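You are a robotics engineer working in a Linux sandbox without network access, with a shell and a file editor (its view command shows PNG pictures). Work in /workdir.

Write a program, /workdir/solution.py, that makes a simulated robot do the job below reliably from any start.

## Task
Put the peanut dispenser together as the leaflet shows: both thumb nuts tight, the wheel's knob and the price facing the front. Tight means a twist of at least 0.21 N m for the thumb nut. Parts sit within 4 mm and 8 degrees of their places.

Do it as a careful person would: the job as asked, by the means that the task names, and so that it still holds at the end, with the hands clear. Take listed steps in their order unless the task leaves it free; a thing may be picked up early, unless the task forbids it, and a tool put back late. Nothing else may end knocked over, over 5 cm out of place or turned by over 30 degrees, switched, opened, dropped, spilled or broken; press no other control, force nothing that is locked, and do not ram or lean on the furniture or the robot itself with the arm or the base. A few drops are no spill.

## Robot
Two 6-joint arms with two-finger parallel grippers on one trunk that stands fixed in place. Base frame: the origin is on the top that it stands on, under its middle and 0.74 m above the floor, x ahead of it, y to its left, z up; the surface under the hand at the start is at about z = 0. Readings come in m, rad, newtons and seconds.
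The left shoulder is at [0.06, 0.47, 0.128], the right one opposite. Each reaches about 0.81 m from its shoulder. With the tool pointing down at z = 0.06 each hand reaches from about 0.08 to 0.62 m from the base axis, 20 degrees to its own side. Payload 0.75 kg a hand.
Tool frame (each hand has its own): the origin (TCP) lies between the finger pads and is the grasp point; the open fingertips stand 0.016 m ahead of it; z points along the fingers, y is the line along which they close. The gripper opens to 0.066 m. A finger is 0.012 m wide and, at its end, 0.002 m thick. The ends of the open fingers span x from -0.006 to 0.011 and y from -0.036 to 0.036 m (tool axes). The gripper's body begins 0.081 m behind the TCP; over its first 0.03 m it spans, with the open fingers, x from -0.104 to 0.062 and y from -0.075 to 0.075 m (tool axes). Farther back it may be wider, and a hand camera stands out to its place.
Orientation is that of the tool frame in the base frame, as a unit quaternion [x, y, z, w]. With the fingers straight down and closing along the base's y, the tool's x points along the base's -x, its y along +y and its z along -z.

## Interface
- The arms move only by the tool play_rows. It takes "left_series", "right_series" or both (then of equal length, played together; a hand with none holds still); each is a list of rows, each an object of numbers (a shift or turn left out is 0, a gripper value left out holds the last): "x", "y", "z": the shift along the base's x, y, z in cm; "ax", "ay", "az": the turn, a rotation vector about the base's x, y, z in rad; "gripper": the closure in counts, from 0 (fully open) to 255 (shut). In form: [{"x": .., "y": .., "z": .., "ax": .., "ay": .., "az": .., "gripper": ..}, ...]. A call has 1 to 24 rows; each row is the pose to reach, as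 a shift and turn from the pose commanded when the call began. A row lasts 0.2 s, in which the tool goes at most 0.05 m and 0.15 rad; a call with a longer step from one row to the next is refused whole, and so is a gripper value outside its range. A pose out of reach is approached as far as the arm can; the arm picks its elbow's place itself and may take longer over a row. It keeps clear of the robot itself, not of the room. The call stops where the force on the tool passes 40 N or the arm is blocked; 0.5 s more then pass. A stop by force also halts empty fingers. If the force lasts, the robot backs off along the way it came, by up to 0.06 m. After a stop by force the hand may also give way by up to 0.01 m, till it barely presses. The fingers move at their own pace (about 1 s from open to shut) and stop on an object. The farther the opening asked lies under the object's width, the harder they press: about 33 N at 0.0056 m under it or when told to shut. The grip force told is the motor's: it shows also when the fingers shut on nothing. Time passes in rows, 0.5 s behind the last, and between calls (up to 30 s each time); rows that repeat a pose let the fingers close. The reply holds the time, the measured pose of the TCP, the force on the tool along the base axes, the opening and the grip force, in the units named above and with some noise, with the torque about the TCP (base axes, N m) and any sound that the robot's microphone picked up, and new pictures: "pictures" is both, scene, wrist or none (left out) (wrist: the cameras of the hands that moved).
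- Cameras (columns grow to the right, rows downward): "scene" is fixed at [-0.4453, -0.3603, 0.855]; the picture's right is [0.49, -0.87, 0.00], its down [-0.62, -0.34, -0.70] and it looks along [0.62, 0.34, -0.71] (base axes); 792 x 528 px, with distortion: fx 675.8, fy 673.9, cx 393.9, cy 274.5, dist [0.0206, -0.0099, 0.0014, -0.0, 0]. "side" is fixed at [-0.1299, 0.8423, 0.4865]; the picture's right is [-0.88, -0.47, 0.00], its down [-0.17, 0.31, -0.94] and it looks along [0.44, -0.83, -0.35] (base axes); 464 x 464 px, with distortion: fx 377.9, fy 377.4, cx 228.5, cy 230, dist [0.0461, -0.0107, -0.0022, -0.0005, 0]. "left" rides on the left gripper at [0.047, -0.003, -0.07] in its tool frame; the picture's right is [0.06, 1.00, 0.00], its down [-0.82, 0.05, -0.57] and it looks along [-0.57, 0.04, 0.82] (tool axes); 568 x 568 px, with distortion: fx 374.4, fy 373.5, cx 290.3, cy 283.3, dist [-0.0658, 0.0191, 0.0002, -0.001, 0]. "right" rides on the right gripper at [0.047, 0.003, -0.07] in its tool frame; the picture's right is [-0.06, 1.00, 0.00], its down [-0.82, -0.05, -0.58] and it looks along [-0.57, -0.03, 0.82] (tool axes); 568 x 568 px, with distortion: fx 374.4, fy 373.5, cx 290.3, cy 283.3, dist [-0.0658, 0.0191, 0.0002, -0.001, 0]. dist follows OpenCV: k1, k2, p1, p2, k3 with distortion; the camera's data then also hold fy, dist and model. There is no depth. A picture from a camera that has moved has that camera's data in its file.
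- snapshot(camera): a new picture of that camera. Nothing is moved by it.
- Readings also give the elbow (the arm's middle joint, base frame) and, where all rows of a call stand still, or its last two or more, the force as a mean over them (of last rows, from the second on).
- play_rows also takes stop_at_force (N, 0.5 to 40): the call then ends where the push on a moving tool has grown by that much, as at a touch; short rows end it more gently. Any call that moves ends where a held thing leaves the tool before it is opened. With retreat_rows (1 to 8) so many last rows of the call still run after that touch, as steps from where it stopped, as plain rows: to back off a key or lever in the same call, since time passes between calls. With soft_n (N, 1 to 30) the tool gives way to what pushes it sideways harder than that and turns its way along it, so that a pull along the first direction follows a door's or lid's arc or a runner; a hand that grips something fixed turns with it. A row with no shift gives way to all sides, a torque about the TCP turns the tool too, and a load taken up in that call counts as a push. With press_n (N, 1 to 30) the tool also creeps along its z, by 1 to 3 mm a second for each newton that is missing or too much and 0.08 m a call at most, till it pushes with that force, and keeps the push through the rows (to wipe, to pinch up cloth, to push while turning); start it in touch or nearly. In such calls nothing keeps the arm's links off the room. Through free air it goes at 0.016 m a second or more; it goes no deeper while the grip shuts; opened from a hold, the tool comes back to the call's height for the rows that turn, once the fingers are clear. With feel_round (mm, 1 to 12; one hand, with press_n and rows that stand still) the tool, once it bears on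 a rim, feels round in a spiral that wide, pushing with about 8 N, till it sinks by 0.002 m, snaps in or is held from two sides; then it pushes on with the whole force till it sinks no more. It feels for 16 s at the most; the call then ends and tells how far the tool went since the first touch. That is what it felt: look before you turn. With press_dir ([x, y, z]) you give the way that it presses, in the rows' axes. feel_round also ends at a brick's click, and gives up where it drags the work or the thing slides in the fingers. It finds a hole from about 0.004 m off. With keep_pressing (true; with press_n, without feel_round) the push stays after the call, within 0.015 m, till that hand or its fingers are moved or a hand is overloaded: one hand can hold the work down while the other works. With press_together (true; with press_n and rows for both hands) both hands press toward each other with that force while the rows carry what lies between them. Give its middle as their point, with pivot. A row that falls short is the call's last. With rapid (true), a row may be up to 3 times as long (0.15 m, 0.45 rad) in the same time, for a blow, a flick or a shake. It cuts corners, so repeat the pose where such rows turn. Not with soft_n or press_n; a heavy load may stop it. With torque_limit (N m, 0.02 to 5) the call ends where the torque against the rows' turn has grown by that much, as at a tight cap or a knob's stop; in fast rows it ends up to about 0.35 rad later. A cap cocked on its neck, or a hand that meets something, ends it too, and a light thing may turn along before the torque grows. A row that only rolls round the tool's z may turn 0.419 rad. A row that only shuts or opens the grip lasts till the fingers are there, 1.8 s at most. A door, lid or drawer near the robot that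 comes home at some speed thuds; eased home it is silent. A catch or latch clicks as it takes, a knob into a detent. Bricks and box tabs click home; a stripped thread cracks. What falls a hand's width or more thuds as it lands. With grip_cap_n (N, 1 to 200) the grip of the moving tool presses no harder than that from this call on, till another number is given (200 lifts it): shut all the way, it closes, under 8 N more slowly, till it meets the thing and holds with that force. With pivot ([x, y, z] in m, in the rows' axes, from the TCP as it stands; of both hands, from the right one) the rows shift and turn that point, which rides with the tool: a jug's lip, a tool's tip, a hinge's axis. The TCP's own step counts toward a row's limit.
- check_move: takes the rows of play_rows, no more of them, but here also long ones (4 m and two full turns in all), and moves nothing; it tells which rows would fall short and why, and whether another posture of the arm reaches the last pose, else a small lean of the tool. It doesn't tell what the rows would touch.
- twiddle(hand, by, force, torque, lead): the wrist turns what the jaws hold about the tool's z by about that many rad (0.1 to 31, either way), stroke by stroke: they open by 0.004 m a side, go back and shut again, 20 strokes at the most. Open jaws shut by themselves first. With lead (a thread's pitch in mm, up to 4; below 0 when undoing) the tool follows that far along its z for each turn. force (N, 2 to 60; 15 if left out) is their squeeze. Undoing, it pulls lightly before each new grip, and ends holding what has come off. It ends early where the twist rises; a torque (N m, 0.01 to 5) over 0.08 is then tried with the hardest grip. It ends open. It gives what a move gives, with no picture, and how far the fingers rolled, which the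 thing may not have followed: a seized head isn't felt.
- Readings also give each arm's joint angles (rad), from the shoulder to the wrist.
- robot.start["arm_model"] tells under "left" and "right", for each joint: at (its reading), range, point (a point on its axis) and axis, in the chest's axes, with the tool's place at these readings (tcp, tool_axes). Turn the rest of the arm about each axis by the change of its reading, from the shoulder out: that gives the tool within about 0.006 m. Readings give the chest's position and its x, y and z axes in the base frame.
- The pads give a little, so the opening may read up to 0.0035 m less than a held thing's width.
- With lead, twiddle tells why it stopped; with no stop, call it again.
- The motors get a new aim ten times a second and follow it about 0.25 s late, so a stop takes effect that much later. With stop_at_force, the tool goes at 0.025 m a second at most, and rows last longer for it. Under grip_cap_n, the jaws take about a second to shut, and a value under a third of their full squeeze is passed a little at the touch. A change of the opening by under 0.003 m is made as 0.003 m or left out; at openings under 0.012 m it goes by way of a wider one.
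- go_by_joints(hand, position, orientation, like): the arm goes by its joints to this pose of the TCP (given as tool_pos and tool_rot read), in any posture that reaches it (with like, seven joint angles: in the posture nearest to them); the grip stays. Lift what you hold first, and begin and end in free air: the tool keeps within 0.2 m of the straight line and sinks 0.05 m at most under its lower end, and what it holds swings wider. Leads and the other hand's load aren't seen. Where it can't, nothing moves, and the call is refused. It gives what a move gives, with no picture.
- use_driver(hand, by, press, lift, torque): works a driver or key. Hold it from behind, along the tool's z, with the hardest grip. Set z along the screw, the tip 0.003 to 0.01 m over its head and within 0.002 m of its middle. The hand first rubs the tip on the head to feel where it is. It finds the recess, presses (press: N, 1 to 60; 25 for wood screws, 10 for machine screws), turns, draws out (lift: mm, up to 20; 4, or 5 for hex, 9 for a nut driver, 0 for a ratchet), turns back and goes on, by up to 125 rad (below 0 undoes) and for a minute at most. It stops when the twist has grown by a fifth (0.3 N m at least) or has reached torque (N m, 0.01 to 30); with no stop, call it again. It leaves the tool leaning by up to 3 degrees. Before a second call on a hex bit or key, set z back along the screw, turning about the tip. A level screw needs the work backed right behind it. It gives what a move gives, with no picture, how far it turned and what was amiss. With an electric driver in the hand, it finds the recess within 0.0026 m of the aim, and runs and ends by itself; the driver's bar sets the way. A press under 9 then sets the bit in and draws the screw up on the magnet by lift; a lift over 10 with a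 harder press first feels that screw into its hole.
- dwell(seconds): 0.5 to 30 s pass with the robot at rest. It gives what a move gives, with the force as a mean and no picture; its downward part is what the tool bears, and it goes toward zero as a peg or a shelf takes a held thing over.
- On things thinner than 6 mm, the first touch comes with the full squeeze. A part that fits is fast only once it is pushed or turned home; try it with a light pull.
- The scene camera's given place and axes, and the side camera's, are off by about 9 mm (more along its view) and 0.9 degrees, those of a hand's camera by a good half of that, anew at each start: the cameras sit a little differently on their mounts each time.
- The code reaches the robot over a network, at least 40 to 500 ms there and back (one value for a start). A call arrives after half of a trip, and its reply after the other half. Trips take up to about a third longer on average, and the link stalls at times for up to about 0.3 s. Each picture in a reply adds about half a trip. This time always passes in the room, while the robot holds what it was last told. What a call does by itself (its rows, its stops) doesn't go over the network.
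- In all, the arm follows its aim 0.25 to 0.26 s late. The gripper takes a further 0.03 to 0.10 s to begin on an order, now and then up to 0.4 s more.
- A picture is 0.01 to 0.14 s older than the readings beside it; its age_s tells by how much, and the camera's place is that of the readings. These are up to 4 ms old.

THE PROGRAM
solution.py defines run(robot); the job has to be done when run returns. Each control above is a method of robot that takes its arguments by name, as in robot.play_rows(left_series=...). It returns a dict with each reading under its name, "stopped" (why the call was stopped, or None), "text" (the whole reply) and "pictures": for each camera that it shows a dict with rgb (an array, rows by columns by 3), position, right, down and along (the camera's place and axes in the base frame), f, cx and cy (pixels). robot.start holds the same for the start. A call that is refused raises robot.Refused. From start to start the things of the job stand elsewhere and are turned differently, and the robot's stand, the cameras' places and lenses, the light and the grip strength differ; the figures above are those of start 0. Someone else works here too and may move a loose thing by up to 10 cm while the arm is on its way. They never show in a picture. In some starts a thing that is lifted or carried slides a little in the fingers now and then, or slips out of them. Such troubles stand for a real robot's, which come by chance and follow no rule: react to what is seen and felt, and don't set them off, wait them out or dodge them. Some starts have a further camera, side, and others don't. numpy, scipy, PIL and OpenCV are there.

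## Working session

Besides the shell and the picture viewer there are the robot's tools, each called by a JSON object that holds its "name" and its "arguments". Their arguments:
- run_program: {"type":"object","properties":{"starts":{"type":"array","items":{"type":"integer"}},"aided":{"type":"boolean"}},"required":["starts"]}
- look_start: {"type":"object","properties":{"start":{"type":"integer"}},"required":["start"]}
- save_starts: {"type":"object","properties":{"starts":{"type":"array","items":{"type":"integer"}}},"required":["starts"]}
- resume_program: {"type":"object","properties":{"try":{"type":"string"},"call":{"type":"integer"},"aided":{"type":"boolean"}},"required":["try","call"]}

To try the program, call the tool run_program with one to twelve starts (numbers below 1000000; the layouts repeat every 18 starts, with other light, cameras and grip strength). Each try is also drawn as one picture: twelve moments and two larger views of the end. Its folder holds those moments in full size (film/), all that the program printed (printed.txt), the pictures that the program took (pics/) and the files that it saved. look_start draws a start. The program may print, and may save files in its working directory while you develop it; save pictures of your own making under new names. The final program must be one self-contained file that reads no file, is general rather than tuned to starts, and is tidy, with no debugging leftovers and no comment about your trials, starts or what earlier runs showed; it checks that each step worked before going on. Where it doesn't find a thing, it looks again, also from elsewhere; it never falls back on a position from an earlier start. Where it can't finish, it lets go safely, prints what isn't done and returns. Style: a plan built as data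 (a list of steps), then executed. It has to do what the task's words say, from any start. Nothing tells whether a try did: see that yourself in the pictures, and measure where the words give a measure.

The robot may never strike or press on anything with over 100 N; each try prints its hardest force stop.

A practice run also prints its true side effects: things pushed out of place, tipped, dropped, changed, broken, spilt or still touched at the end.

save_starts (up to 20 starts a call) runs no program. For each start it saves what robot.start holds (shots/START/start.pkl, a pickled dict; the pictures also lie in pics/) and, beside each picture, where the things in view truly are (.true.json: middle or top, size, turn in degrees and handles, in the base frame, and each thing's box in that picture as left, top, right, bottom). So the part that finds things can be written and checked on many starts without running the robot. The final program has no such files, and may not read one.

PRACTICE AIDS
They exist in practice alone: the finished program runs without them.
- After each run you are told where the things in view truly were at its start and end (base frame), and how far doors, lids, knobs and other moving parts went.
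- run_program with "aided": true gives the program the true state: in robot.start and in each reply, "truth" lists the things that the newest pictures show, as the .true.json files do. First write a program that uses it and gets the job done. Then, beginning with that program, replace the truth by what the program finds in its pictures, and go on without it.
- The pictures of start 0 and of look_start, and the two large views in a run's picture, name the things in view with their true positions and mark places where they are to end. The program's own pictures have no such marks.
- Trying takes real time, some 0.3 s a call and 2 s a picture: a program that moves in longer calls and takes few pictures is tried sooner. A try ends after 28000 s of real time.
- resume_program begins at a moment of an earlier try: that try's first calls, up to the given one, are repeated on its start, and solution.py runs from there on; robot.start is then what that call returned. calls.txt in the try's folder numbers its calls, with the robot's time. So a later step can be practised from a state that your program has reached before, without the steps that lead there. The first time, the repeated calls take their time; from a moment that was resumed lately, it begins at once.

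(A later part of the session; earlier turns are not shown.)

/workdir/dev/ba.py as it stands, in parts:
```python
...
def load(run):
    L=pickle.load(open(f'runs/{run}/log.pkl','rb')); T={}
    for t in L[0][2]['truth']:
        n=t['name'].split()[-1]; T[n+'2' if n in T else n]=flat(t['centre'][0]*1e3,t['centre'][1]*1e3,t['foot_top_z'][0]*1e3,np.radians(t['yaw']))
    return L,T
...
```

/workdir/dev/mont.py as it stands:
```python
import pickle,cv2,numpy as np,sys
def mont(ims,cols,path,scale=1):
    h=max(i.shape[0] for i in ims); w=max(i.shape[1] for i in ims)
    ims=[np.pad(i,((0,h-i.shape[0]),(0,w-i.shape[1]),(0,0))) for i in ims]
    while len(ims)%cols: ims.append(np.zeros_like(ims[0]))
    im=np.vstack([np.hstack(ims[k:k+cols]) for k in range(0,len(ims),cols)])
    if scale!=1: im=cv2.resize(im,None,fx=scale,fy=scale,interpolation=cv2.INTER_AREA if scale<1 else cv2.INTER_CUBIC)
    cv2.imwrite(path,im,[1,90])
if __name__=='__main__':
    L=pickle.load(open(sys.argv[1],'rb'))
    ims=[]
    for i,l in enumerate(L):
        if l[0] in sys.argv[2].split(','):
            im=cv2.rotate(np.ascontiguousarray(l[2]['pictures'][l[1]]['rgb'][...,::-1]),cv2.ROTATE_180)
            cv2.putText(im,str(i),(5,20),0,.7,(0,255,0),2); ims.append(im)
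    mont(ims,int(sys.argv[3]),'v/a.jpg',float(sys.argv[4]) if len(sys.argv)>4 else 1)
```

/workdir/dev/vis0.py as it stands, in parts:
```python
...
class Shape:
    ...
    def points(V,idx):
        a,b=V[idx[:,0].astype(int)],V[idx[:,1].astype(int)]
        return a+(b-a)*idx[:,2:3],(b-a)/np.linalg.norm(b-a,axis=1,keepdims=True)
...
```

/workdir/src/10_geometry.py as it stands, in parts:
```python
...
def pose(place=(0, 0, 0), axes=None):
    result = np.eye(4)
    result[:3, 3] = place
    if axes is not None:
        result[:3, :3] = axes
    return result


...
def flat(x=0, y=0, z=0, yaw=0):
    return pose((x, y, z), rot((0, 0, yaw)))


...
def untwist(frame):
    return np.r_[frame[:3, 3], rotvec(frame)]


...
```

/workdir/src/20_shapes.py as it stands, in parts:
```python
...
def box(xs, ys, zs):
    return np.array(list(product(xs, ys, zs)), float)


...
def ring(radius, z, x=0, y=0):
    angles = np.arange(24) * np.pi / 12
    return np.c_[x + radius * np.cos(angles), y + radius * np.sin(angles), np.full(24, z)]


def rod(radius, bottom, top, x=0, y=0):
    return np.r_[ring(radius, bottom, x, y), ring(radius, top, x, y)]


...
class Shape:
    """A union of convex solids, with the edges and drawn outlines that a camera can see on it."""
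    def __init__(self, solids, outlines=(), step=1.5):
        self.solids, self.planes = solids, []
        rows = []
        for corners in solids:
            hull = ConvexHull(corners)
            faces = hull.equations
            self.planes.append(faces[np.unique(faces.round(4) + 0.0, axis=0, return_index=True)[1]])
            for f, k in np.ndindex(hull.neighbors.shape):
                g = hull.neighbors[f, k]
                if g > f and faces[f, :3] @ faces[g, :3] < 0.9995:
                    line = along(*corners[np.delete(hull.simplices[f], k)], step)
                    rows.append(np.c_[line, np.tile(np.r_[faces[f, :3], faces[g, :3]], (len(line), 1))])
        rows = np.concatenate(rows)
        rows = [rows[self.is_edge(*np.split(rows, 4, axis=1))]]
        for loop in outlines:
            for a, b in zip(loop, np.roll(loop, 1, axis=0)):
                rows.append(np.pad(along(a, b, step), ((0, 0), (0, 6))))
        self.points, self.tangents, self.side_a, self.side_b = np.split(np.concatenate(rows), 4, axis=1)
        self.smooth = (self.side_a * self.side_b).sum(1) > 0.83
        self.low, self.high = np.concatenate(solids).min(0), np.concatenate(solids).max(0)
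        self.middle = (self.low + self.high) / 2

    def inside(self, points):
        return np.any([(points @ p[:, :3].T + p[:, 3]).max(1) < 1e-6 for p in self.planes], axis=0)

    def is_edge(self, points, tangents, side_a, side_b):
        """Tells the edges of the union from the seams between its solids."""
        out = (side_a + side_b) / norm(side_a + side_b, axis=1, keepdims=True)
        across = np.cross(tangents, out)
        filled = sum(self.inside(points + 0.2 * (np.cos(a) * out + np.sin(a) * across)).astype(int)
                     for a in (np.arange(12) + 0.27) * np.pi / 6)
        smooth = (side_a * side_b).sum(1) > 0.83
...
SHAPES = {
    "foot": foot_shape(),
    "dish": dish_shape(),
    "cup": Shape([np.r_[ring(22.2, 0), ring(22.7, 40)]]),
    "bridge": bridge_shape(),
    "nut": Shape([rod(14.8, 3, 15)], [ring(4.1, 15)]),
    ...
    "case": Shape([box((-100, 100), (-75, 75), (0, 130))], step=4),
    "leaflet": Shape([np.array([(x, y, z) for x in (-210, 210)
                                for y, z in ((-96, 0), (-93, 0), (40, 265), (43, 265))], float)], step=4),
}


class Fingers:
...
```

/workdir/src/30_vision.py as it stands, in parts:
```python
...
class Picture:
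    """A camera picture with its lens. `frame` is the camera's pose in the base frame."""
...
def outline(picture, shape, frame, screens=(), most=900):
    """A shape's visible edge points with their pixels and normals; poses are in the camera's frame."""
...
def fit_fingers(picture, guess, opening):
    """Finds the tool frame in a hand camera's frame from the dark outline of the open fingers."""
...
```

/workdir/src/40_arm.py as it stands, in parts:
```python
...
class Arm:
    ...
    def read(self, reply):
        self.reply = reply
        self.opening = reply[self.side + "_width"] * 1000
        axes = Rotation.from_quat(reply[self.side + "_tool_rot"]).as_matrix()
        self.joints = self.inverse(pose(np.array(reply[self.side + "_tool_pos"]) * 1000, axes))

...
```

View /workdir/runs/005_start2/film.png

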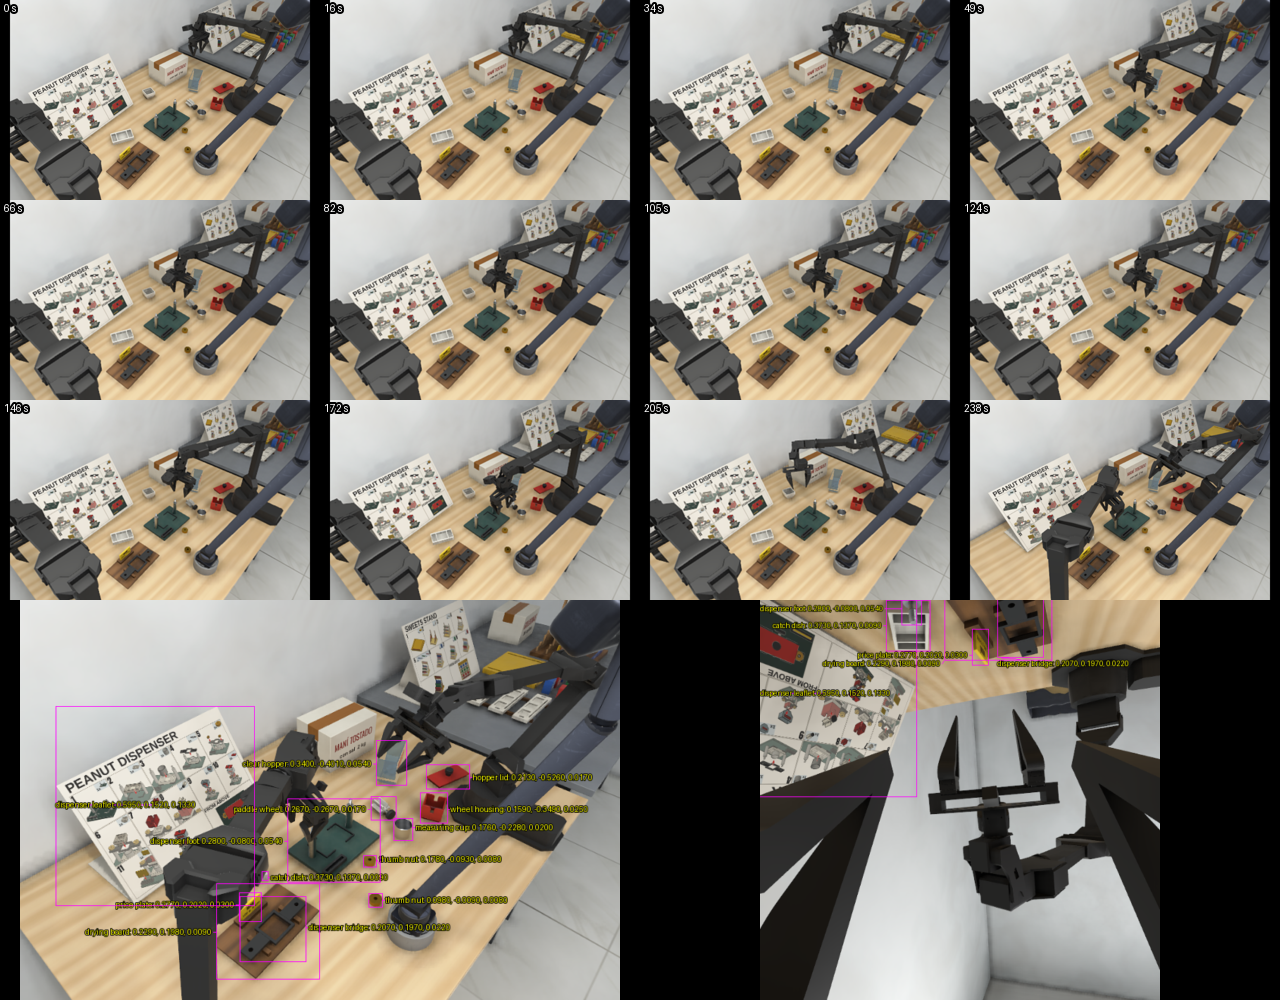

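```bash
cd /workdir && python - <<'E'
import pickle,sys,cv2,numpy as np
sys.path.insert(0,'dev')
from mont import mont
L=pickle.load(open('runs/004_start2/log.pkl','rb'))
print([(i,l[0]) for i,l in enumerate(L)])
seen={}
ims=[]
for i,l in enumerate(L[1:],1):
    seen[l[0]]=seen.get(l[0],0)+1
    if seen[l[0]]==2:
        im=cv2.rotate(np.ascontiguousarray(l[2]['pictures'][l[1]]['rgb'][...,::-1]),cv2.ROTATE_180)
        cv2.putText(im,str(i)+l[0],(5,20),0,.7,(0,255,0),2); ims.append(im)
mont(ims,4,'v/a.jpg',0.85)
print(L[0][2]['truth'])
print(L[5][3]['text'])
E
```

```text
[(0, 'start'), (1, 'dish'), (2, 'dish'), (3, 'dish'), (4, 'dish'), (5, 'dish'), (6, 'dish'), (7, 'dish'), (8, 'bridge'), (9, 'bridge'), (10, 'bridge'), (11, 'bridge'), (12, 'bridge'), (13, 'bridge'), (14, 'bridge'), (15, 'plate'), (16, 'plate'), (17, 'plate'), (18, 'plate'), (19, 'plate'), (20, 'plate'), (21, 'plate'), (22, 'foot'), (23, 'foot'), (24, 'foot'), (25, 'foot'), (26, 'foot'), (27, 'foot'), (28, 'cup'), (29, 'cup'), (30, 'cup'), (31, 'cup'), (32, 'cup'), (33, 'cup'), (34, 'cup'), (35, 'spout'), (36, 'spout'), (37, 'spout'), (38, 'spout'), (39, 'spout'), (40, 'spout'), (41, 'housing'), (42, 'housing'), (43, 'housing'), (44, 'housing'), (45, 'housing'), (46, 'housing'), (47, 'housing'), (48, 'wheel'), (49, 'wheel'), (50, 'wheel'), (51, 'wheel'), (52, 'wheel'), (53, 'wheel'), (54, 'wheel'), (55, 'hopper'), (56, 'hopper'), (57, 'hopper'), (58, 'hopper'), (59, 'hopper'), (60, 'hopper'), (61, 'hopper'), (62, 'lid'), (63, 'lid'), (64, 'lid'), (65, 'lid'), (66, 'lid'), (67, 'lid'), (68, 'lid'), (69, 'nut2'), (70, 'nut2'), (71, 'nut2'), (72, 'nut2'), (73, 'nut2'), (74, 'nut2'), (75, 'nut2')]
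[{'name': 'catch dish', 'centre': [0.373, 0.137, 0.009], 'size': [0.1, 0.058, 0.018], 'yaw': 62.0, 'tilt': 0, 'foot_top_z': [0.0, 0.018]}, {'name': 'measuring cup', 'centre': [0.176, -0.228, 0.02], 'size': [0.045, 0.044, 0.04], 'yaw': -8.0, 'tilt': 0, 'foot_top_z': [0.0, 0.04]}, {'name': 'dispenser bridge', 'centre': [0.207, 0.197, 0.022], 'size': [0.17, 0.06, 0.008], 'yaw': -86.0, 'tilt': 0, 'foot_top_z': [0.018, 0.026]}, {'name': 'price plate', 'centre': [0.277, 0.202, 0.03], 'size': [0.06, 0.006, 0.042], 'yaw': -86.0, 'tilt': 0, 'foot_top_z': [0.009, 0.051]}, {'name': 'dispenser spout', 'centre': [0.495, -0.169, 0.021], 'size': [0.056, 0.056, 0.042], 'yaw': -108.0, 'tilt': 0, 'foot_top_z': [0.0, 0.042]}, {'name': 'wheel housing', 'centre': [0.159, -0.349, 0.025], 'size': [0.056, 0.056, 0.05], 'yaw': -160.0, 'tilt': 0, 'foot_top_z': [0.0, 0.05]}, {'name': 'paddle wheel', 'centre': [0.267, -0.267, 0.017], 'size': [0.038, 0.079, 0.034], 'yaw': -104.0, 'tilt': 0, 'foot_top_z': [0.0, 0.034]}, {'name': 'clear hopper', 'centre': [0.34, -0.401, 0.054], 'size': [0.12, 0.056, 0.108], 'yaw': 112.0, 'tilt': 0, 'foot_top_z': [0.0, 0.108]}, {'name': 'hopper lid', 'centre': [0.213, -0.526, 0.017], 'size': [0.122, 0.058, 0.034], 'yaw': -106.0, 'tilt': 0, 'foot_top_z': [0.0, 0.034]}, {'name': 'thumb nut', 'centre': [0.098, -0.009, 0.008], 'size': [0.03, 0.03, 0.015], 'yaw': -58.0, 'tilt': 0, 'foot_top_z': [0.0, 0.015]}, {'name': 'thumb nut', 'centre': [0.178, -0.093, 0.008], 'size': [0.03, 0.03, 0.015], 'yaw': 2.0, 'tilt': 0, 'foot_top_z': [0.0, 0.015]}, {'name': 'peanut case', 'centre': [0.555, -0.41, 0.065], 'size': [0.2, 0.15, 0.13], 'yaw': -95.0, 'tilt': 0, 'foot_top_z': [0.0, 0.13]}, {'name': 'drying board', 'centre': [0.229, 0.198, 0.009], 'size': [0.2, 0.125, 0.018], 'yaw': -86.0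, 'tilt': 0, 'foot_top_z': [0.0, 0.018]}, {'name': 'dispenser leaflet', 'centre': [0.595, 0.152, 0.133], 'size': [0.42, 0.193, 0.265], 'yaw': -87.0, 'tilt': 0, 'foot_top_z': [0.0, 0.265]}, {'name': 'dispenser foot', 'centre': [0.28, -0.08, 0.054], 'size': [0.2, 0.14, 0.108], 'yaw': -90.0, 'tilt': 0, 'foot_top_z': [0.0, 0.108]}]
time_s: 31.0
left_tool_pos: [0.333, 0.1207, 0.0739]
left_tool_rot: [-0.201, 0.98, 0.006, 0.004]
left_contact_force: [1.8, -2.1, 3.0]
left_mean force: [1.16, -1.36, 3.44]
left_ft_torque: [0.1, 0.19, 0.01]
left_width: 0.0659
left_grip_force: 0.1
left_joint angles: [0.913, 0.379, 0.0, 1.573, -0.012, 1.199, 1.323]
left_elbow: [0.1621, 0.3389, 0.3851]
right_tool_pos: [0.3954, -0.4708, 0.2034]
right_tool_rot: [0.0, 1.0, 0.0, -0.009]
right_contact_force: [-1.2, 0.3, 0.6]
right_mean force: [-1.12, -0.06, -0.41]
right_ft_torque: [0.0, -0.03, -0.01]
right_width: 0.0659
right_grip_force: 0.2
right_joint angles: [-0.002, -0.065, 0.0, 1.728, 0.0, 1.496, -0.003]
right_elbow: [0.0998, -0.47, 0.431]
left joints allow a turn about the tool's z of: [4.363, -1.745]
chest position: [-0.0002, -0.0001, 0.1278]
chest axes: [[1.0, 0.0, 0.0], [0.0, 1.0, 0.0], [0.0, 0.0, 1.0]]
```

View /workdir/v/a.jpg

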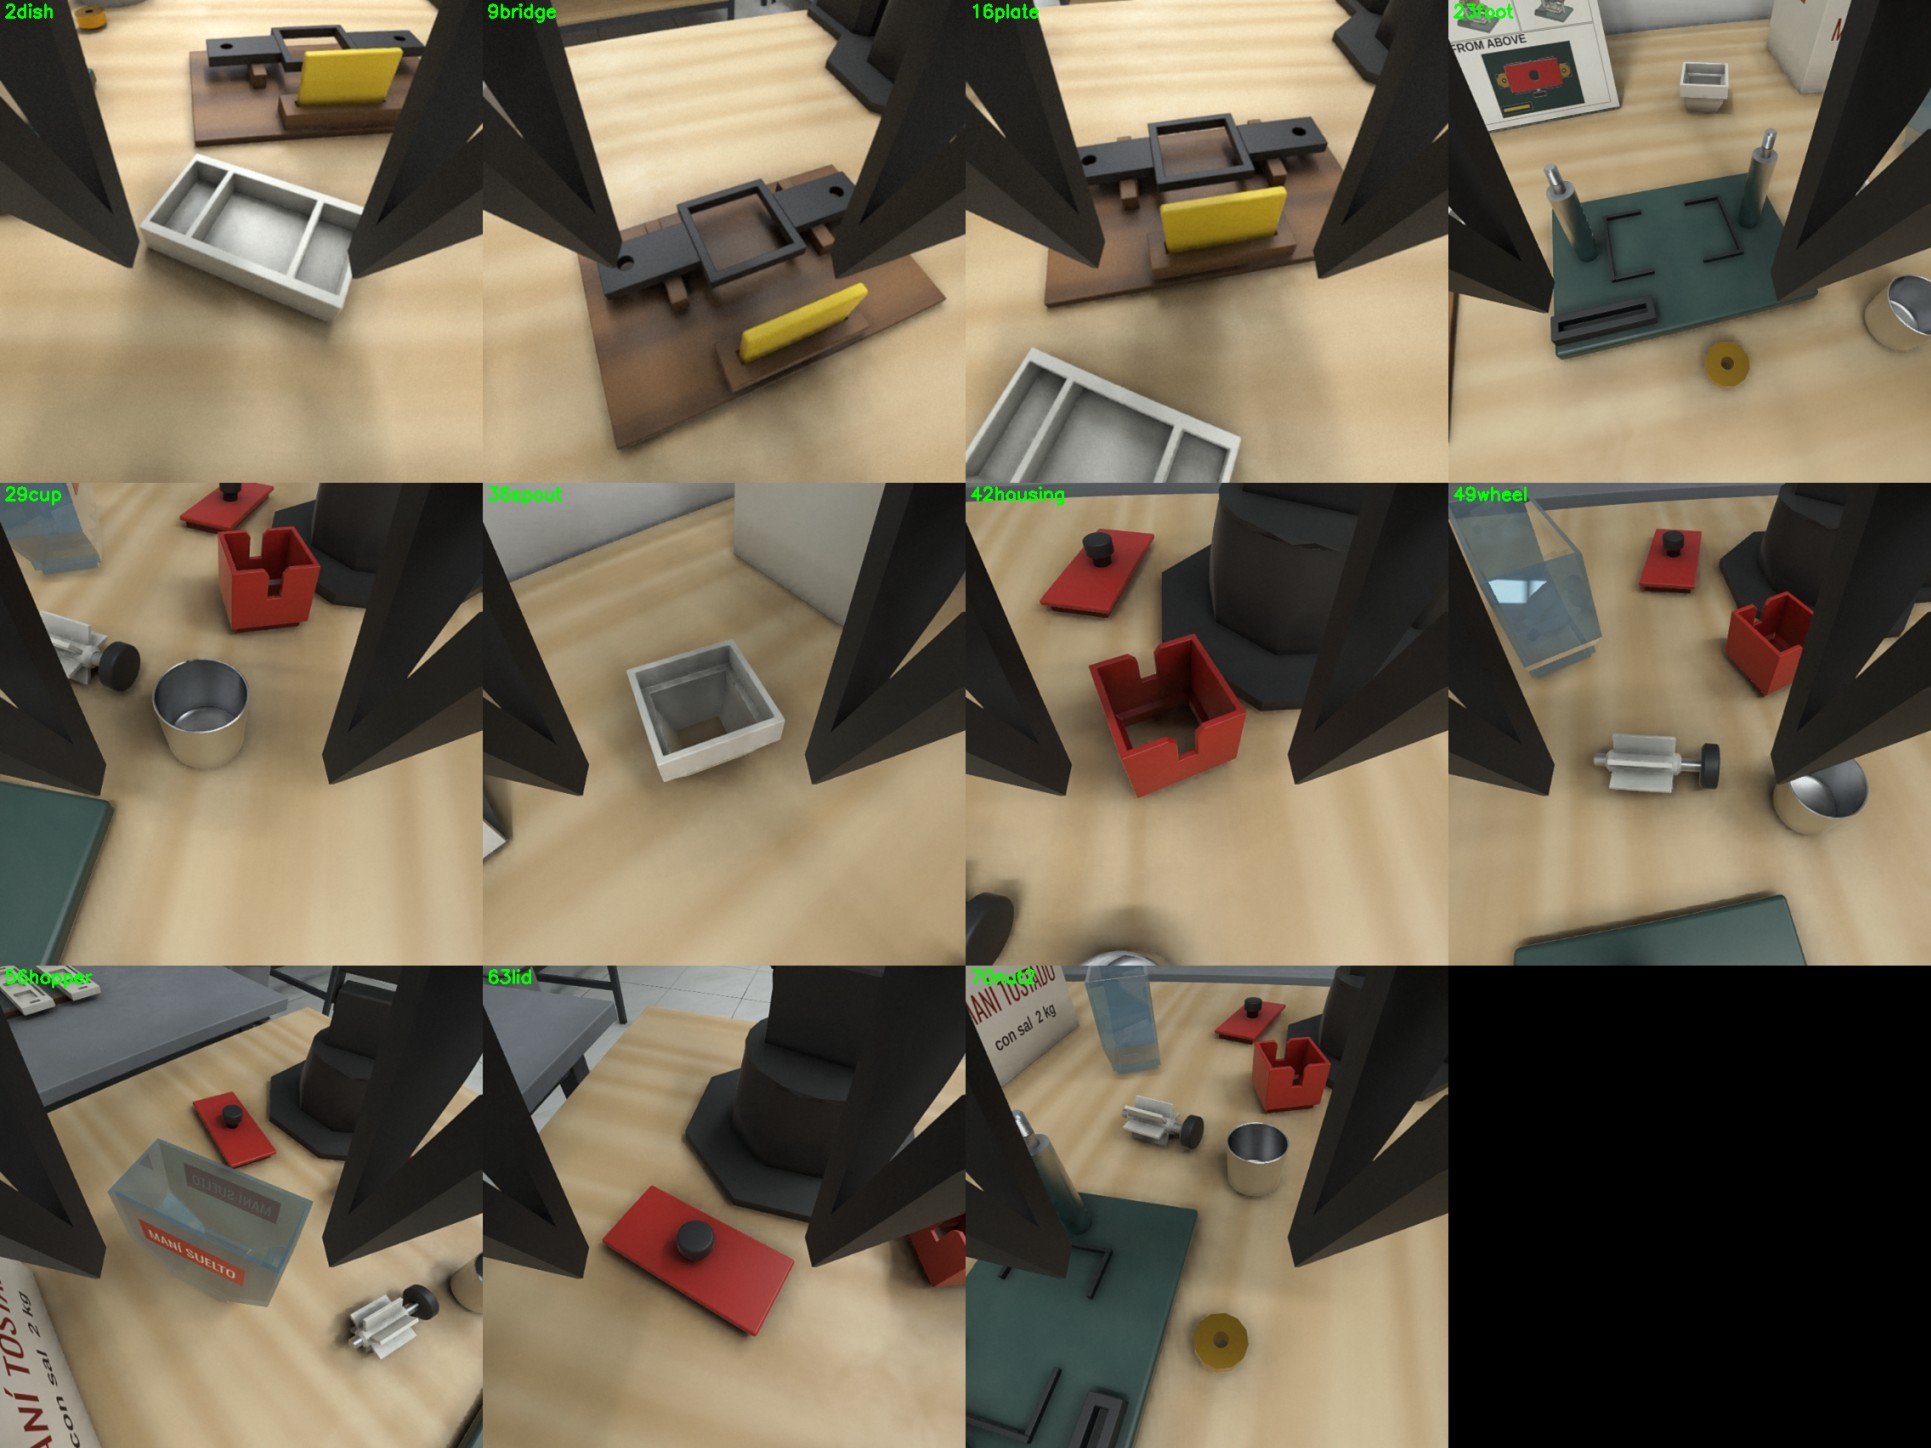

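```bash
cd /workdir && cat > dev/lib.py <<'E'
"""dev: load src/*.py as one module namespace"""
import glob,os,sys,pickle,time
os.environ['OMP_NUM_THREADS']='1'; os.environ['OPENBLAS_NUM_THREADS']='1'
for f in sorted(glob.glob('/workdir/src/*.py')):
    exec(compile(open(f).read(),f,'exec'))
np.set_printoptions(precision=2,suppress=True,linewidth=170)
exec(open('/workdir/dev/common.py').read())
sys.path.insert(0,'/workdir/dev')
from mont import mont
E
cat > dev/common.py <<'E'
KIND={'catch dish':'dish','measuring cup':'cup','dispenser bridge':'bridge','price plate':'plate','dispenser spout':'spout','wheel housing':'housing','paddle wheel':'wheel','clear hopper':'hopper','hopper lid':'lid','thumb nut':'nut','peanut case':'case','drying board':'board','dispenser leaflet':'leaflet','dispenser foot':'foot'}
def truth_frames(truth):
    out={}
    for t in truth:
        k=KIND.get(t['name'])
        if k is None: continue
        c=np.array(t['centre'])*1000; f=flat(c[0],c[1],t['foot_top_z'][0]*1000,t['yaw']*DEG)
        if k=='wheel': f=f@flat(0,8.5,0)
        if k=='nut': k='nut 2' if 'nut 1' in out else 'nut 1'
        out[k]=f
    return out
def draw(picture,items,scale=2,rotate=True,text=None):
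    im=cv2.resize(np.ascontiguousarray(picture.rgb[...,::-1]),None,fx=scale,fy=scale,interpolation=cv2.INTER_CUBIC)
    cols=[(0,255,0),(255,0,255),(255,255,0),(0,128,255)]
    for i,it in enumerate(items):
        p,px,n=outline(picture,it[0],it[1],it[2] if len(it)>2 else (),500)
        for u in px: cv2.circle(im,tuple((((u+.5)*scale-.5)*8).round().astype(int).tolist()),5,cols[i%4],-1,cv2.LINE_AA,3)
    if rotate: im=cv2.rotate(im,cv2.ROTATE_180)
    if text: cv2.putText(im,text,(5,22),0,.7,(0,255,255),2)
    return im
E
cat > dev/t1.py <<'E'
exec(open('/workdir/dev/lib.py').read())
L=pickle.load(open('runs/004_start2/log.pkl','rb'))
class R: pass
robot=R(); robot.start=L[0][2]
arms={s:Arm(robot,s) for s in('left','right')}
TR=truth_frames(robot.start['truth'])
for i,(tag,cam,snap,last) in enumerate(L[1:],1):
    a=arms[cam]; a.read(last); robot.snapshot=lambda camera:snap
    t=time.time(); p=Picture(snap['pictures'][cam]); f=fit_fingers(p,inv(a.stated_mount),a.opening)
    if i%4==0: print(i,tag,cam,'%.2f'%f.score,f.count,untwist(f.frame@a.stated_mount)/[1,1,1,DEG,DEG,DEG],np.sqrt(np.diag(f.doubt))/[1,1,1,DEG,DEG,DEG],'%.2fs'%(time.time()-t))
E
time python dev/t1.py
```

```text
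4 dish left 0.97 144 [-1.37  7.12  1.17 -0.45 -0.29 -0.29] [0.04 0.05 0.09 0.13 0.12 0.11] 0.11s
8 bridge left 0.98 144 [-1.4   7.18  1.12 -0.41 -0.28 -0.28] [0.04 0.05 0.09 0.13 0.12 0.11] 0.11s
12 bridge left 0.91 144 [-1.36  7.07  1.25 -0.46 -0.28 -0.25] [0.04 0.05 0.09 0.13 0.12 0.11] 0.10s
16 plate left 0.97 144 [-1.35  7.1   1.19 -0.46 -0.3  -0.28] [0.04 0.05 0.09 0.13 0.12 0.11] 0.11s
20 plate left 0.95 144 [-1.31  7.1   1.22 -0.45 -0.36 -0.31] [0.04 0.05 0.09 0.13 0.12 0.11] 0.11s
24 foot right 0.96 140 [ 5.46 -0.89 -1.98  0.53  0.64  0.38] [0.03 0.05 0.09 0.12 0.11 0.08] 0.10s
28 cup right 0.99 140 [ 5.61 -0.99 -2.    0.46  0.57  0.37] [0.03 0.05 0.09 0.12 0.11 0.08] 0.10s
32 cup right 0.93 140 [ 5.63 -1.04 -1.98  0.43  0.55  0.38] [0.03 0.05 0.09 0.12 0.12 0.08] 0.11s
36 spout right 0.99 140 [ 5.58 -0.98 -1.97  0.47  0.58  0.35] [0.03 0.05 0.09 0.12 0.11 0.08] 0.11s
40 spout right 0.98 140 [ 5.48 -0.94 -1.97  0.49  0.62  0.37] [0.03 0.05 0.09 0.12 0.11 0.08] 0.11s
44 housing right 0.99 140 [ 5.51 -0.95 -2.04  0.46  0.61  0.36] [0.03 0.05 0.09 0.12 0.11 0.08] 0.12s
48 wheel right 0.95 140 [ 5.52 -0.96 -1.95  0.49  0.6   0.36] [0.03 0.05 0.09 0.12 0.11 0.08] 0.10s
52 wheel right 0.97 140 [ 5.68 -0.98 -1.98  0.46  0.52  0.35] [0.03 0.05 0.09 0.12 0.11 0.08] 0.10s
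56 hopper right 0.93 140 [ 5.66 -0.94 -1.93  0.51  0.53  0.33] [0.03 0.05 0.09 0.12 0.11 0.08] 0.11s
60 hopper right 0.92 140 [ 5.42 -0.92 -1.93  0.52  0.65  0.35] [0.03 0.05 0.09 0.12 0.11 0.08] 0.11s
64 lid right 0.91 140 [ 5.68 -0.98 -1.94  0.51  0.53  0.41] [0.03 0.05 0.09 0.12 0.11 0.08] 0.11s
68 lid right 0.95 140 [ 5.51 -1.01 -1.96  0.45  0.61  0.36] [0.03 0.05 0.09 0.12 0.11 0.08] 0.11s
72 nut2 right 0.95 140 [ 5.58 -0.97 -1.98  0.49  0.58  0.38] [0.03 0.05 0.09 0.12 0.11 0.08] 0.10s
real	0m8.992s
user	0m8.667s
sys	0m0.800s
```

```bash
cd /workdir && python - <<'E'
import pickle,numpy as np,glob,json
for s in (0,2,13):
    d=pickle.load(open(f'shots/{s}/start.pkl','rb'))
    print(d.keys()); print(d['arm_model']['left'])
    break
print(open(glob.glob('shots/0/pics/*scene.true.json')[0]).read()[:1500])
E
cat runs/005_start2/calls.txt | head -20; tail -20 runs/005_start2/printed.txt
```

```text
dict_keys(['stopped', 'text', 'time_s', 'left_tool_pos', 'left_tool_rot', 'left_contact_force', 'left_ft_torque', 'left_width', 'left_grip_force', 'left_joint angles', 'left_elbow', 'right_tool_pos', 'right_tool_rot', 'right_contact_force', 'right_ft_torque', 'right_width', 'right_grip_force', 'right_joint angles', 'right_elbow', 'chest position', 'chest axes', 'pictures', 'arm_model'])
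{'at': [0.97756, 0.70372, 0.0, 0.53948, 0.00122, 1.9169, 0.9718], 'range': [[-3.05433, 3.05433], [-1.81514, 1.22173], [0.0, 0.0], [0.03491, 3.10669], [-3.05433, 3.05433], [-1.8326, 2.19911], [-3.05433, 3.05433]], 'point': [[0.06, 0.47, -0.048], [0.06, 0.47, 0.0], [0.06, 0.47, 0.0], [0.1939, 0.2714, 0.1902], [0.2998, 0.1144, 0.2545], [0.3527, 0.0359, 0.2867], [0.3515, 0.0374, 0.182]], 'axis': [[0.0, 0.0, -1.0], [0.8292, 0.559, 0.0], [0.0, 0.0, 0.0], [0.8292, 0.559, 0.0], [-0.5293, 0.7851, -0.3216], [0.8294, 0.5587, -0.0011], [0.0114, -0.0149, 0.9998]], 'slides': [False, False, False, False, False, False, False], 'tcp': [0.3505, 0.0388, 0.087], 'tool_axes': [[-0.9999, 0.0054, 0.0107], [0.0055, 0.9999, 0.0148], [-0.0106, 0.0149, -0.9998]]}
{"time_s": 0.0, "things": [{"name": "catch dish", "centre": [0.112, 0.116, 0.009], "size": [0.1, 0.058, 0.018], "yaw": -136.0, "tilt": 0, "foot_top_z": [0.0, 0.018], "box": [289, 295, 326, 353]}, {"name": "measuring cup", "centre": [0.151, -0.255, 0.02], "size": [0.045, 0.044, 0.04], "yaw": 17.0, "tilt": 0, "foot_top_z": [0.0, 0.04], "box": [508, 374, 542, 413]}, {"name": "dispenser bridge", "centre": [0.286, 0.174, 0.022], "size": [0.17, 0.06, 0.008], "yaw": -92.0, "tilt": 0, "foot_top_z": [0.018, 0.026], "box": [286, 221, 373, 266]}, {"name": "price plate", "centre": [0.356, 0.171, 0.03], "size": [0.06, 0.006, 0.042], "yaw": -92.0, "tilt": 0, "foot_top_z": [0.009, 0.051], "box": [336, 204, 364, 230]}, {"name": "dispenser spout", "centre": [0.509, -0.112, 0.021], "size": [0.056, 0.056, 0.042], "yaw": 99.0, "tilt": 0, "foot_top_z": [0.0, 0.042], "box": [505, 203, 542, 239]}, {"name": "wheel housing", "centre": [0.038, -0.282, 0.025], "size": [0.056, 0.056, 0.05], "yaw": -108.0, "tilt": 0, "foot_top_z": [0.0, 0.05], "box": [483, 427, 546,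 494]}, {"name": "paddle wheel", "centre": [0.297, -0.225, 0.017], "size": [0.038, 0.079, 0.034], "yaw": 101.0, "tilt": 0, "foot_top_z": [0.0, 0.034], "box": [525, 300, 552, 343]}, {"name": "clear hopper", "centre": [0.386, -0.381, 0.054], "size": [0.12, 0.056, 0.108], "yaw": 68.0, "tilt": 0, "foot_top_z": [0.0, 0.108], "box": [613, 254, 710, 345]}, {"name": "hopper lid", "centre": [0.213, -0.414, 0.017], "size": [0.122, 0.058, 0.034], "yaw": 
1 2.1 s play_rows
2 2.4 s snapshot
3 4.8 s play_rows
4 5.1 s snapshot
5 7.6 s play_rows
6 7.9 s snapshot
7 10.4 s play_rows
8 10.6 s snapshot
9 13.1 s play_rows
10 13.4 s snapshot
11 16.5 s play_rows
12 16.8 s snapshot
13 19.1 s play_rows
14 19.3 s snapshot
15 21.8 s play_rows
16 22.0 s snapshot
17 24.7 s play_rows
18 25.0 s snapshot
19 27.5 s play_rows
20 27.7 s snapshot
joint 5 8:-7.3 16:-3.7 20:5.1 24:8.1 28:10.4 32:10.4 28:10.3 24:10.5 20:15.4 16:2.6 12:2.6 8:-6.9 4:-6.9 0:-12.2 -4:-12.4 -8:-16.7 -12:-16.7 -16:-22.0 -8:-22.9 0:-19.4 rest [ -9.9   2.3  -0.3  11.3   4.4 -19.4]
time 120.04166269302368
skip 60 -33
right to [ 0.239 -0.08   0.148] err mm [ 1.5 -3.4  1.2] deg [-0.8 -0.5 -0. ] F [-2.0, -3.9, 1.2] w 0.0655 t 164.0
right to [ 0.218 -0.05   0.126] err mm [ 1.3 -2.   3. ] deg [-0.6 -0.5 -0.1] F [0.7, 2.6, 3.5] w 0.0655 t 168.1
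right to [ 0.218 -0.11   0.126] err mm [-0.3 -1.   3.4] deg [-0.7 -0.5 -0.1] F [0.5, 3.1, 2.9] w 0.0655 t 172.1
right to [ 0.191 -0.02   0.073] err mm [ 0.4 -1.7  2.4] deg [-0.6 -0.6  0.2] F [0.7, 2.2, 4.0] w 0.0655 t 176.4
right to [ 0.215 -0.045  0.122] err mm [ 0.8 -0.5  3. ] deg [ 0.3 -0.4  0.2] F [0.6, 1.9, 3.8] w 0.0655 t 182.1
right to [ 0.179 -0.08   0.096] err mm [ 1.2 -0.7  3.6] deg [-0.6 -0.5  0.2] F [-0.4, 0.8, 3.7] w 0.0655 t 188.0
right to [ 0.136 -0.08   0.064] err mm [ 0.9 -1.9  2.7] deg [-0.4 -0.6  0.1] F [-0.7, 1.7, 3.3] w 0.0655 t 192.7
right to [ 0.28  -0.25   0.084] err mm [ 1.7 -1.6  4.5] deg [0.5 0.2 0.5] F [1.4, -0.6, 3.3] w 0.0655 t 200.8
right to [ 0.39  -0.144  0.111] err mm [ 1.7 -1.5  3.2] deg [ 0.   1.1 -0.1] F [2.4, 1.5, 4.1] w 0.0655 t 206.3
right to [ 0.176 -0.02   0.122] err mm [ 0.3 -1.5  3.1] deg [-1.1 -0.6  0.3] F [-0.3, 2.0, 4.2] w 0.0655 t 215.6
right to [ 0.194 -0.158  0.268] err mm [1.  0.4 0.3] deg [-0.   0.2  0.1] F [3.5, 5.5, 4.1] w 0.0655 t 221.9
left to [0.25 0.08 0.2 ] err mm [ 0.2  3.6 -1.2] deg [-0.   0.6  0.3] F [-4.4, 9.4, -4.6] w 0.0659 t 225.7
left to [0.25 0.08 0.2 ] err mm [ 0.7  2.4 -1.6] deg [ 0.3  0.1 -0.1] F [-3.7, 8.1, -4.5] w 0.0659 t 228.4
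left to [0.25 0.08 0.2 ] err mm [ 0.3  2.2 -1.6] deg [ 0.9 -0.3 -0.2] F [-5.7, 9.8, -4.5] w 0.0659 t 231.3
left to [0.25 0.08 0.2 ] err mm [ 0.1  2.  -1.7] deg [ 1.5 -0.2 -0.3] F [-3.2, 7.2, -3.7] w 0.0659 t 234.3
left to [0.25 0.08 0.2 ] err mm [-0.7  1.5 -1.4] deg [ 2.1  0.3 -0.5] F [-2.2, 4.2, -2.0] w 0.0659 t 237.2
time 180.2052183151245
```

```bash
cd /workdir && python - <<'E'
import cv2,glob,sys
sys.path.insert(0,'dev')
from mont import mont
ims=[cv2.imread(f) for s in (1,5,7,13,9,16) for f in glob.glob(f'shots/{s}/pics/*scene.png')]
mont(ims,3,'v/a.jpg',0.8)
E
```

```text
(no output)
```

View /workdir/v/a.jpg

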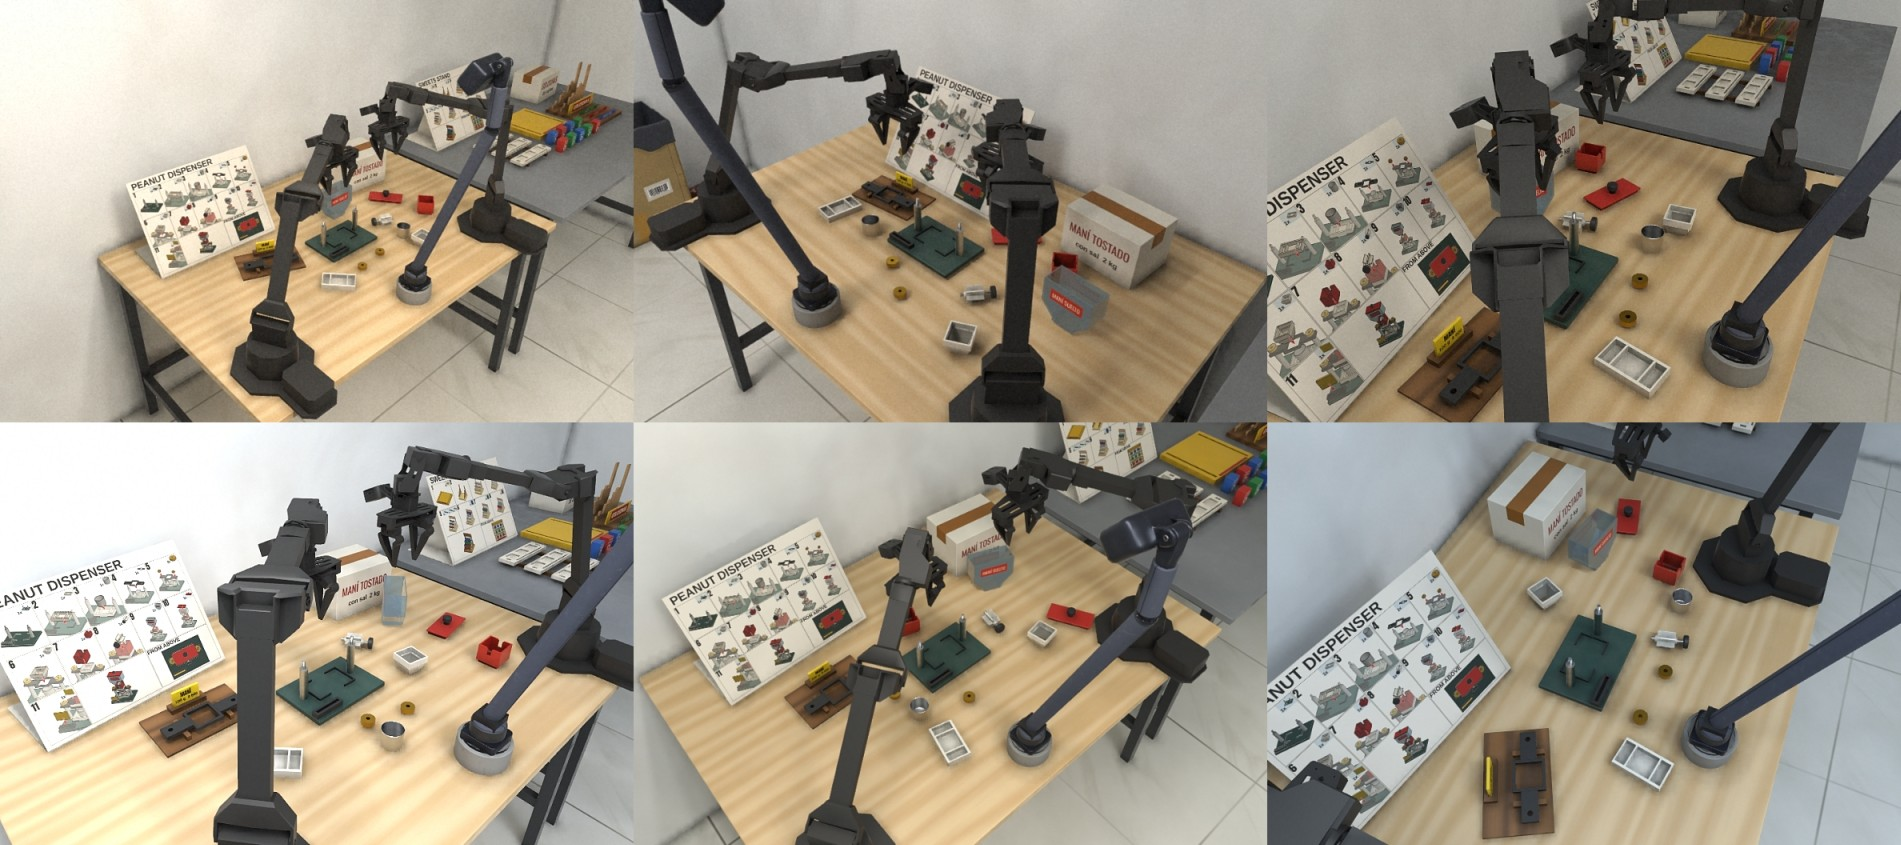

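```bash
cd /workdir && python - <<'E'
s=open('src/20_shapes.py').read()
s=s.replace('''        self.middle = (self.low + self.high) / 2

    def inside(''','''        self.middle = (self.low + self.high) / 2
        self.cloud = self.points[np.unique(self.points // 14, axis=0, return_index=True)[1]]

    def distance(self, points):
        """A close lower bound on how far the points are from the shape."""
        bounds = [np.maximum((points @ planes[:, :3].T + planes[:, 3]).max(1),
                             norm(points - points.clip(solid.min(0), solid.max(0)), axis=1))
                  for solid, planes in zip(self.solids, self.planes)]
        return np.min(bounds, axis=0)

    def inside(''')
s=s.replace('''    "leaflet": Shape([np.array([(x, y, z) for x in (-210, 210)
                                for y, z in ((-96, 0), (-93, 0), (40, 265), (43, 265))], float)], step=4),
}''','''    "leaflet": Shape([np.array([(x, y, z) for x in (-210, 210)
                                for y, z in ((-96, 0), (-93, 0), (40, 265), (43, 265))], float)], step=4),
    "arm base": Shape([rod(104, 0, 22), rod(66, 22, 160), box((-210, -60), (-50, 50), (0, 50))], step=20),
    "mast": Shape([rod(48, 0, 40), np.r_[ring(36, 40), ring(36, 90)], np.r_[ring(26, 70), ring(30, 600, -260)]], step=20),
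}''')
open('src/20_shapes.py','w').write(s)
E
cat >> dev/common.py <<'E'
def layout(n):
    import json,glob
    th={}
    for f in sorted(glob.glob(f'/workdir/shots/{n%18}/pics/*.true.json')):
        for t in json.load(open(f))['things']: th[(t['name'],tuple(t['centre']))]=t
    return truth_frames(list(th.values()))
E
cat > dev/t2.py <<'E'
exec(open('/workdir/dev/lib.py').read())
for n in range(18): print(n,[k for k in 'foot dish cup bridge spout housing wheel hopper lid plate board case leaflet'.split()+['nut 2'] if k not in layout(n)])
ims=[]
for n in (1,5,13,16):
    d=pickle.load(open(f'shots/{n}/start.pkl','rb')); p=Picture(d['pictures']['scene']); TR=layout(n)
    items=[(SHAPES[k],TR[k]) for k in('leaflet','case','foot')]+[(SHAPES['mast'],pose()),(SHAPES['arm base'],flat(60,470)),(SHAPES['arm base'],flat(60,-470))]
    ims.append(draw(p,[(s,inv(p.frame)@f) for s,f in items],1.2,False))
mont(ims,2,'v/a.jpg')
E
python dev/t2.py
```

```text
0 []
1 ['leaflet']
2 []
3 ['foot']
4 ['foot']
5 []
6 []
7 []
8 []
9 []
10 []
11 []
12 []
13 []
14 []
15 []
16 []
17 []Traceback (most recent call last):
  File "/workdir/dev/t2.py", line 6, in <module>
    items=[(SHAPES[k],TR[k]) for k in('leaflet','case','foot')]+[(SHAPES['mast'],pose()),(SHAPES['arm base'],flat(60,470)),(SHAPES['arm base'],flat(60,-470))]
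                      ~~^^^
KeyError: 'leaflet'
```

View /workdir/v/a.jpg

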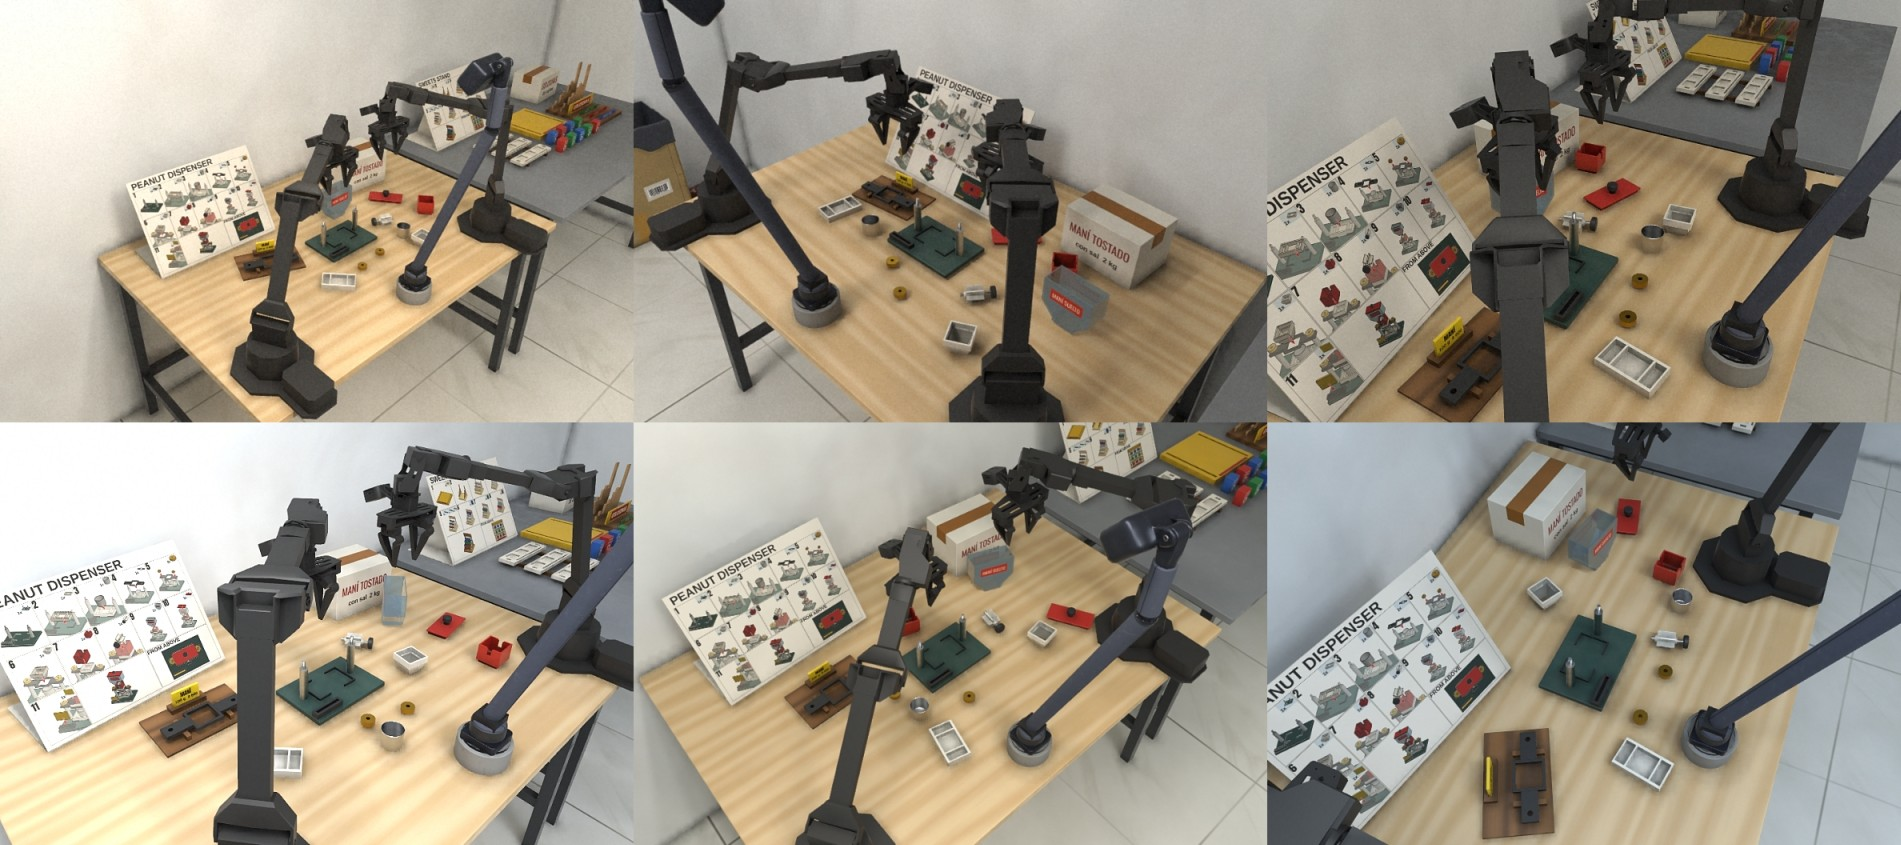

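```bash
cd /workdir && sed -i 's/for n in (1,5,13,16)/for n in (9,5,13,16)/; s/^for n in range(18).*//' dev/t2.py && sed -i 's/step=20)/step=4)/' src/20_shapes.py && python dev/t2.py
```

```text
(no output)
```

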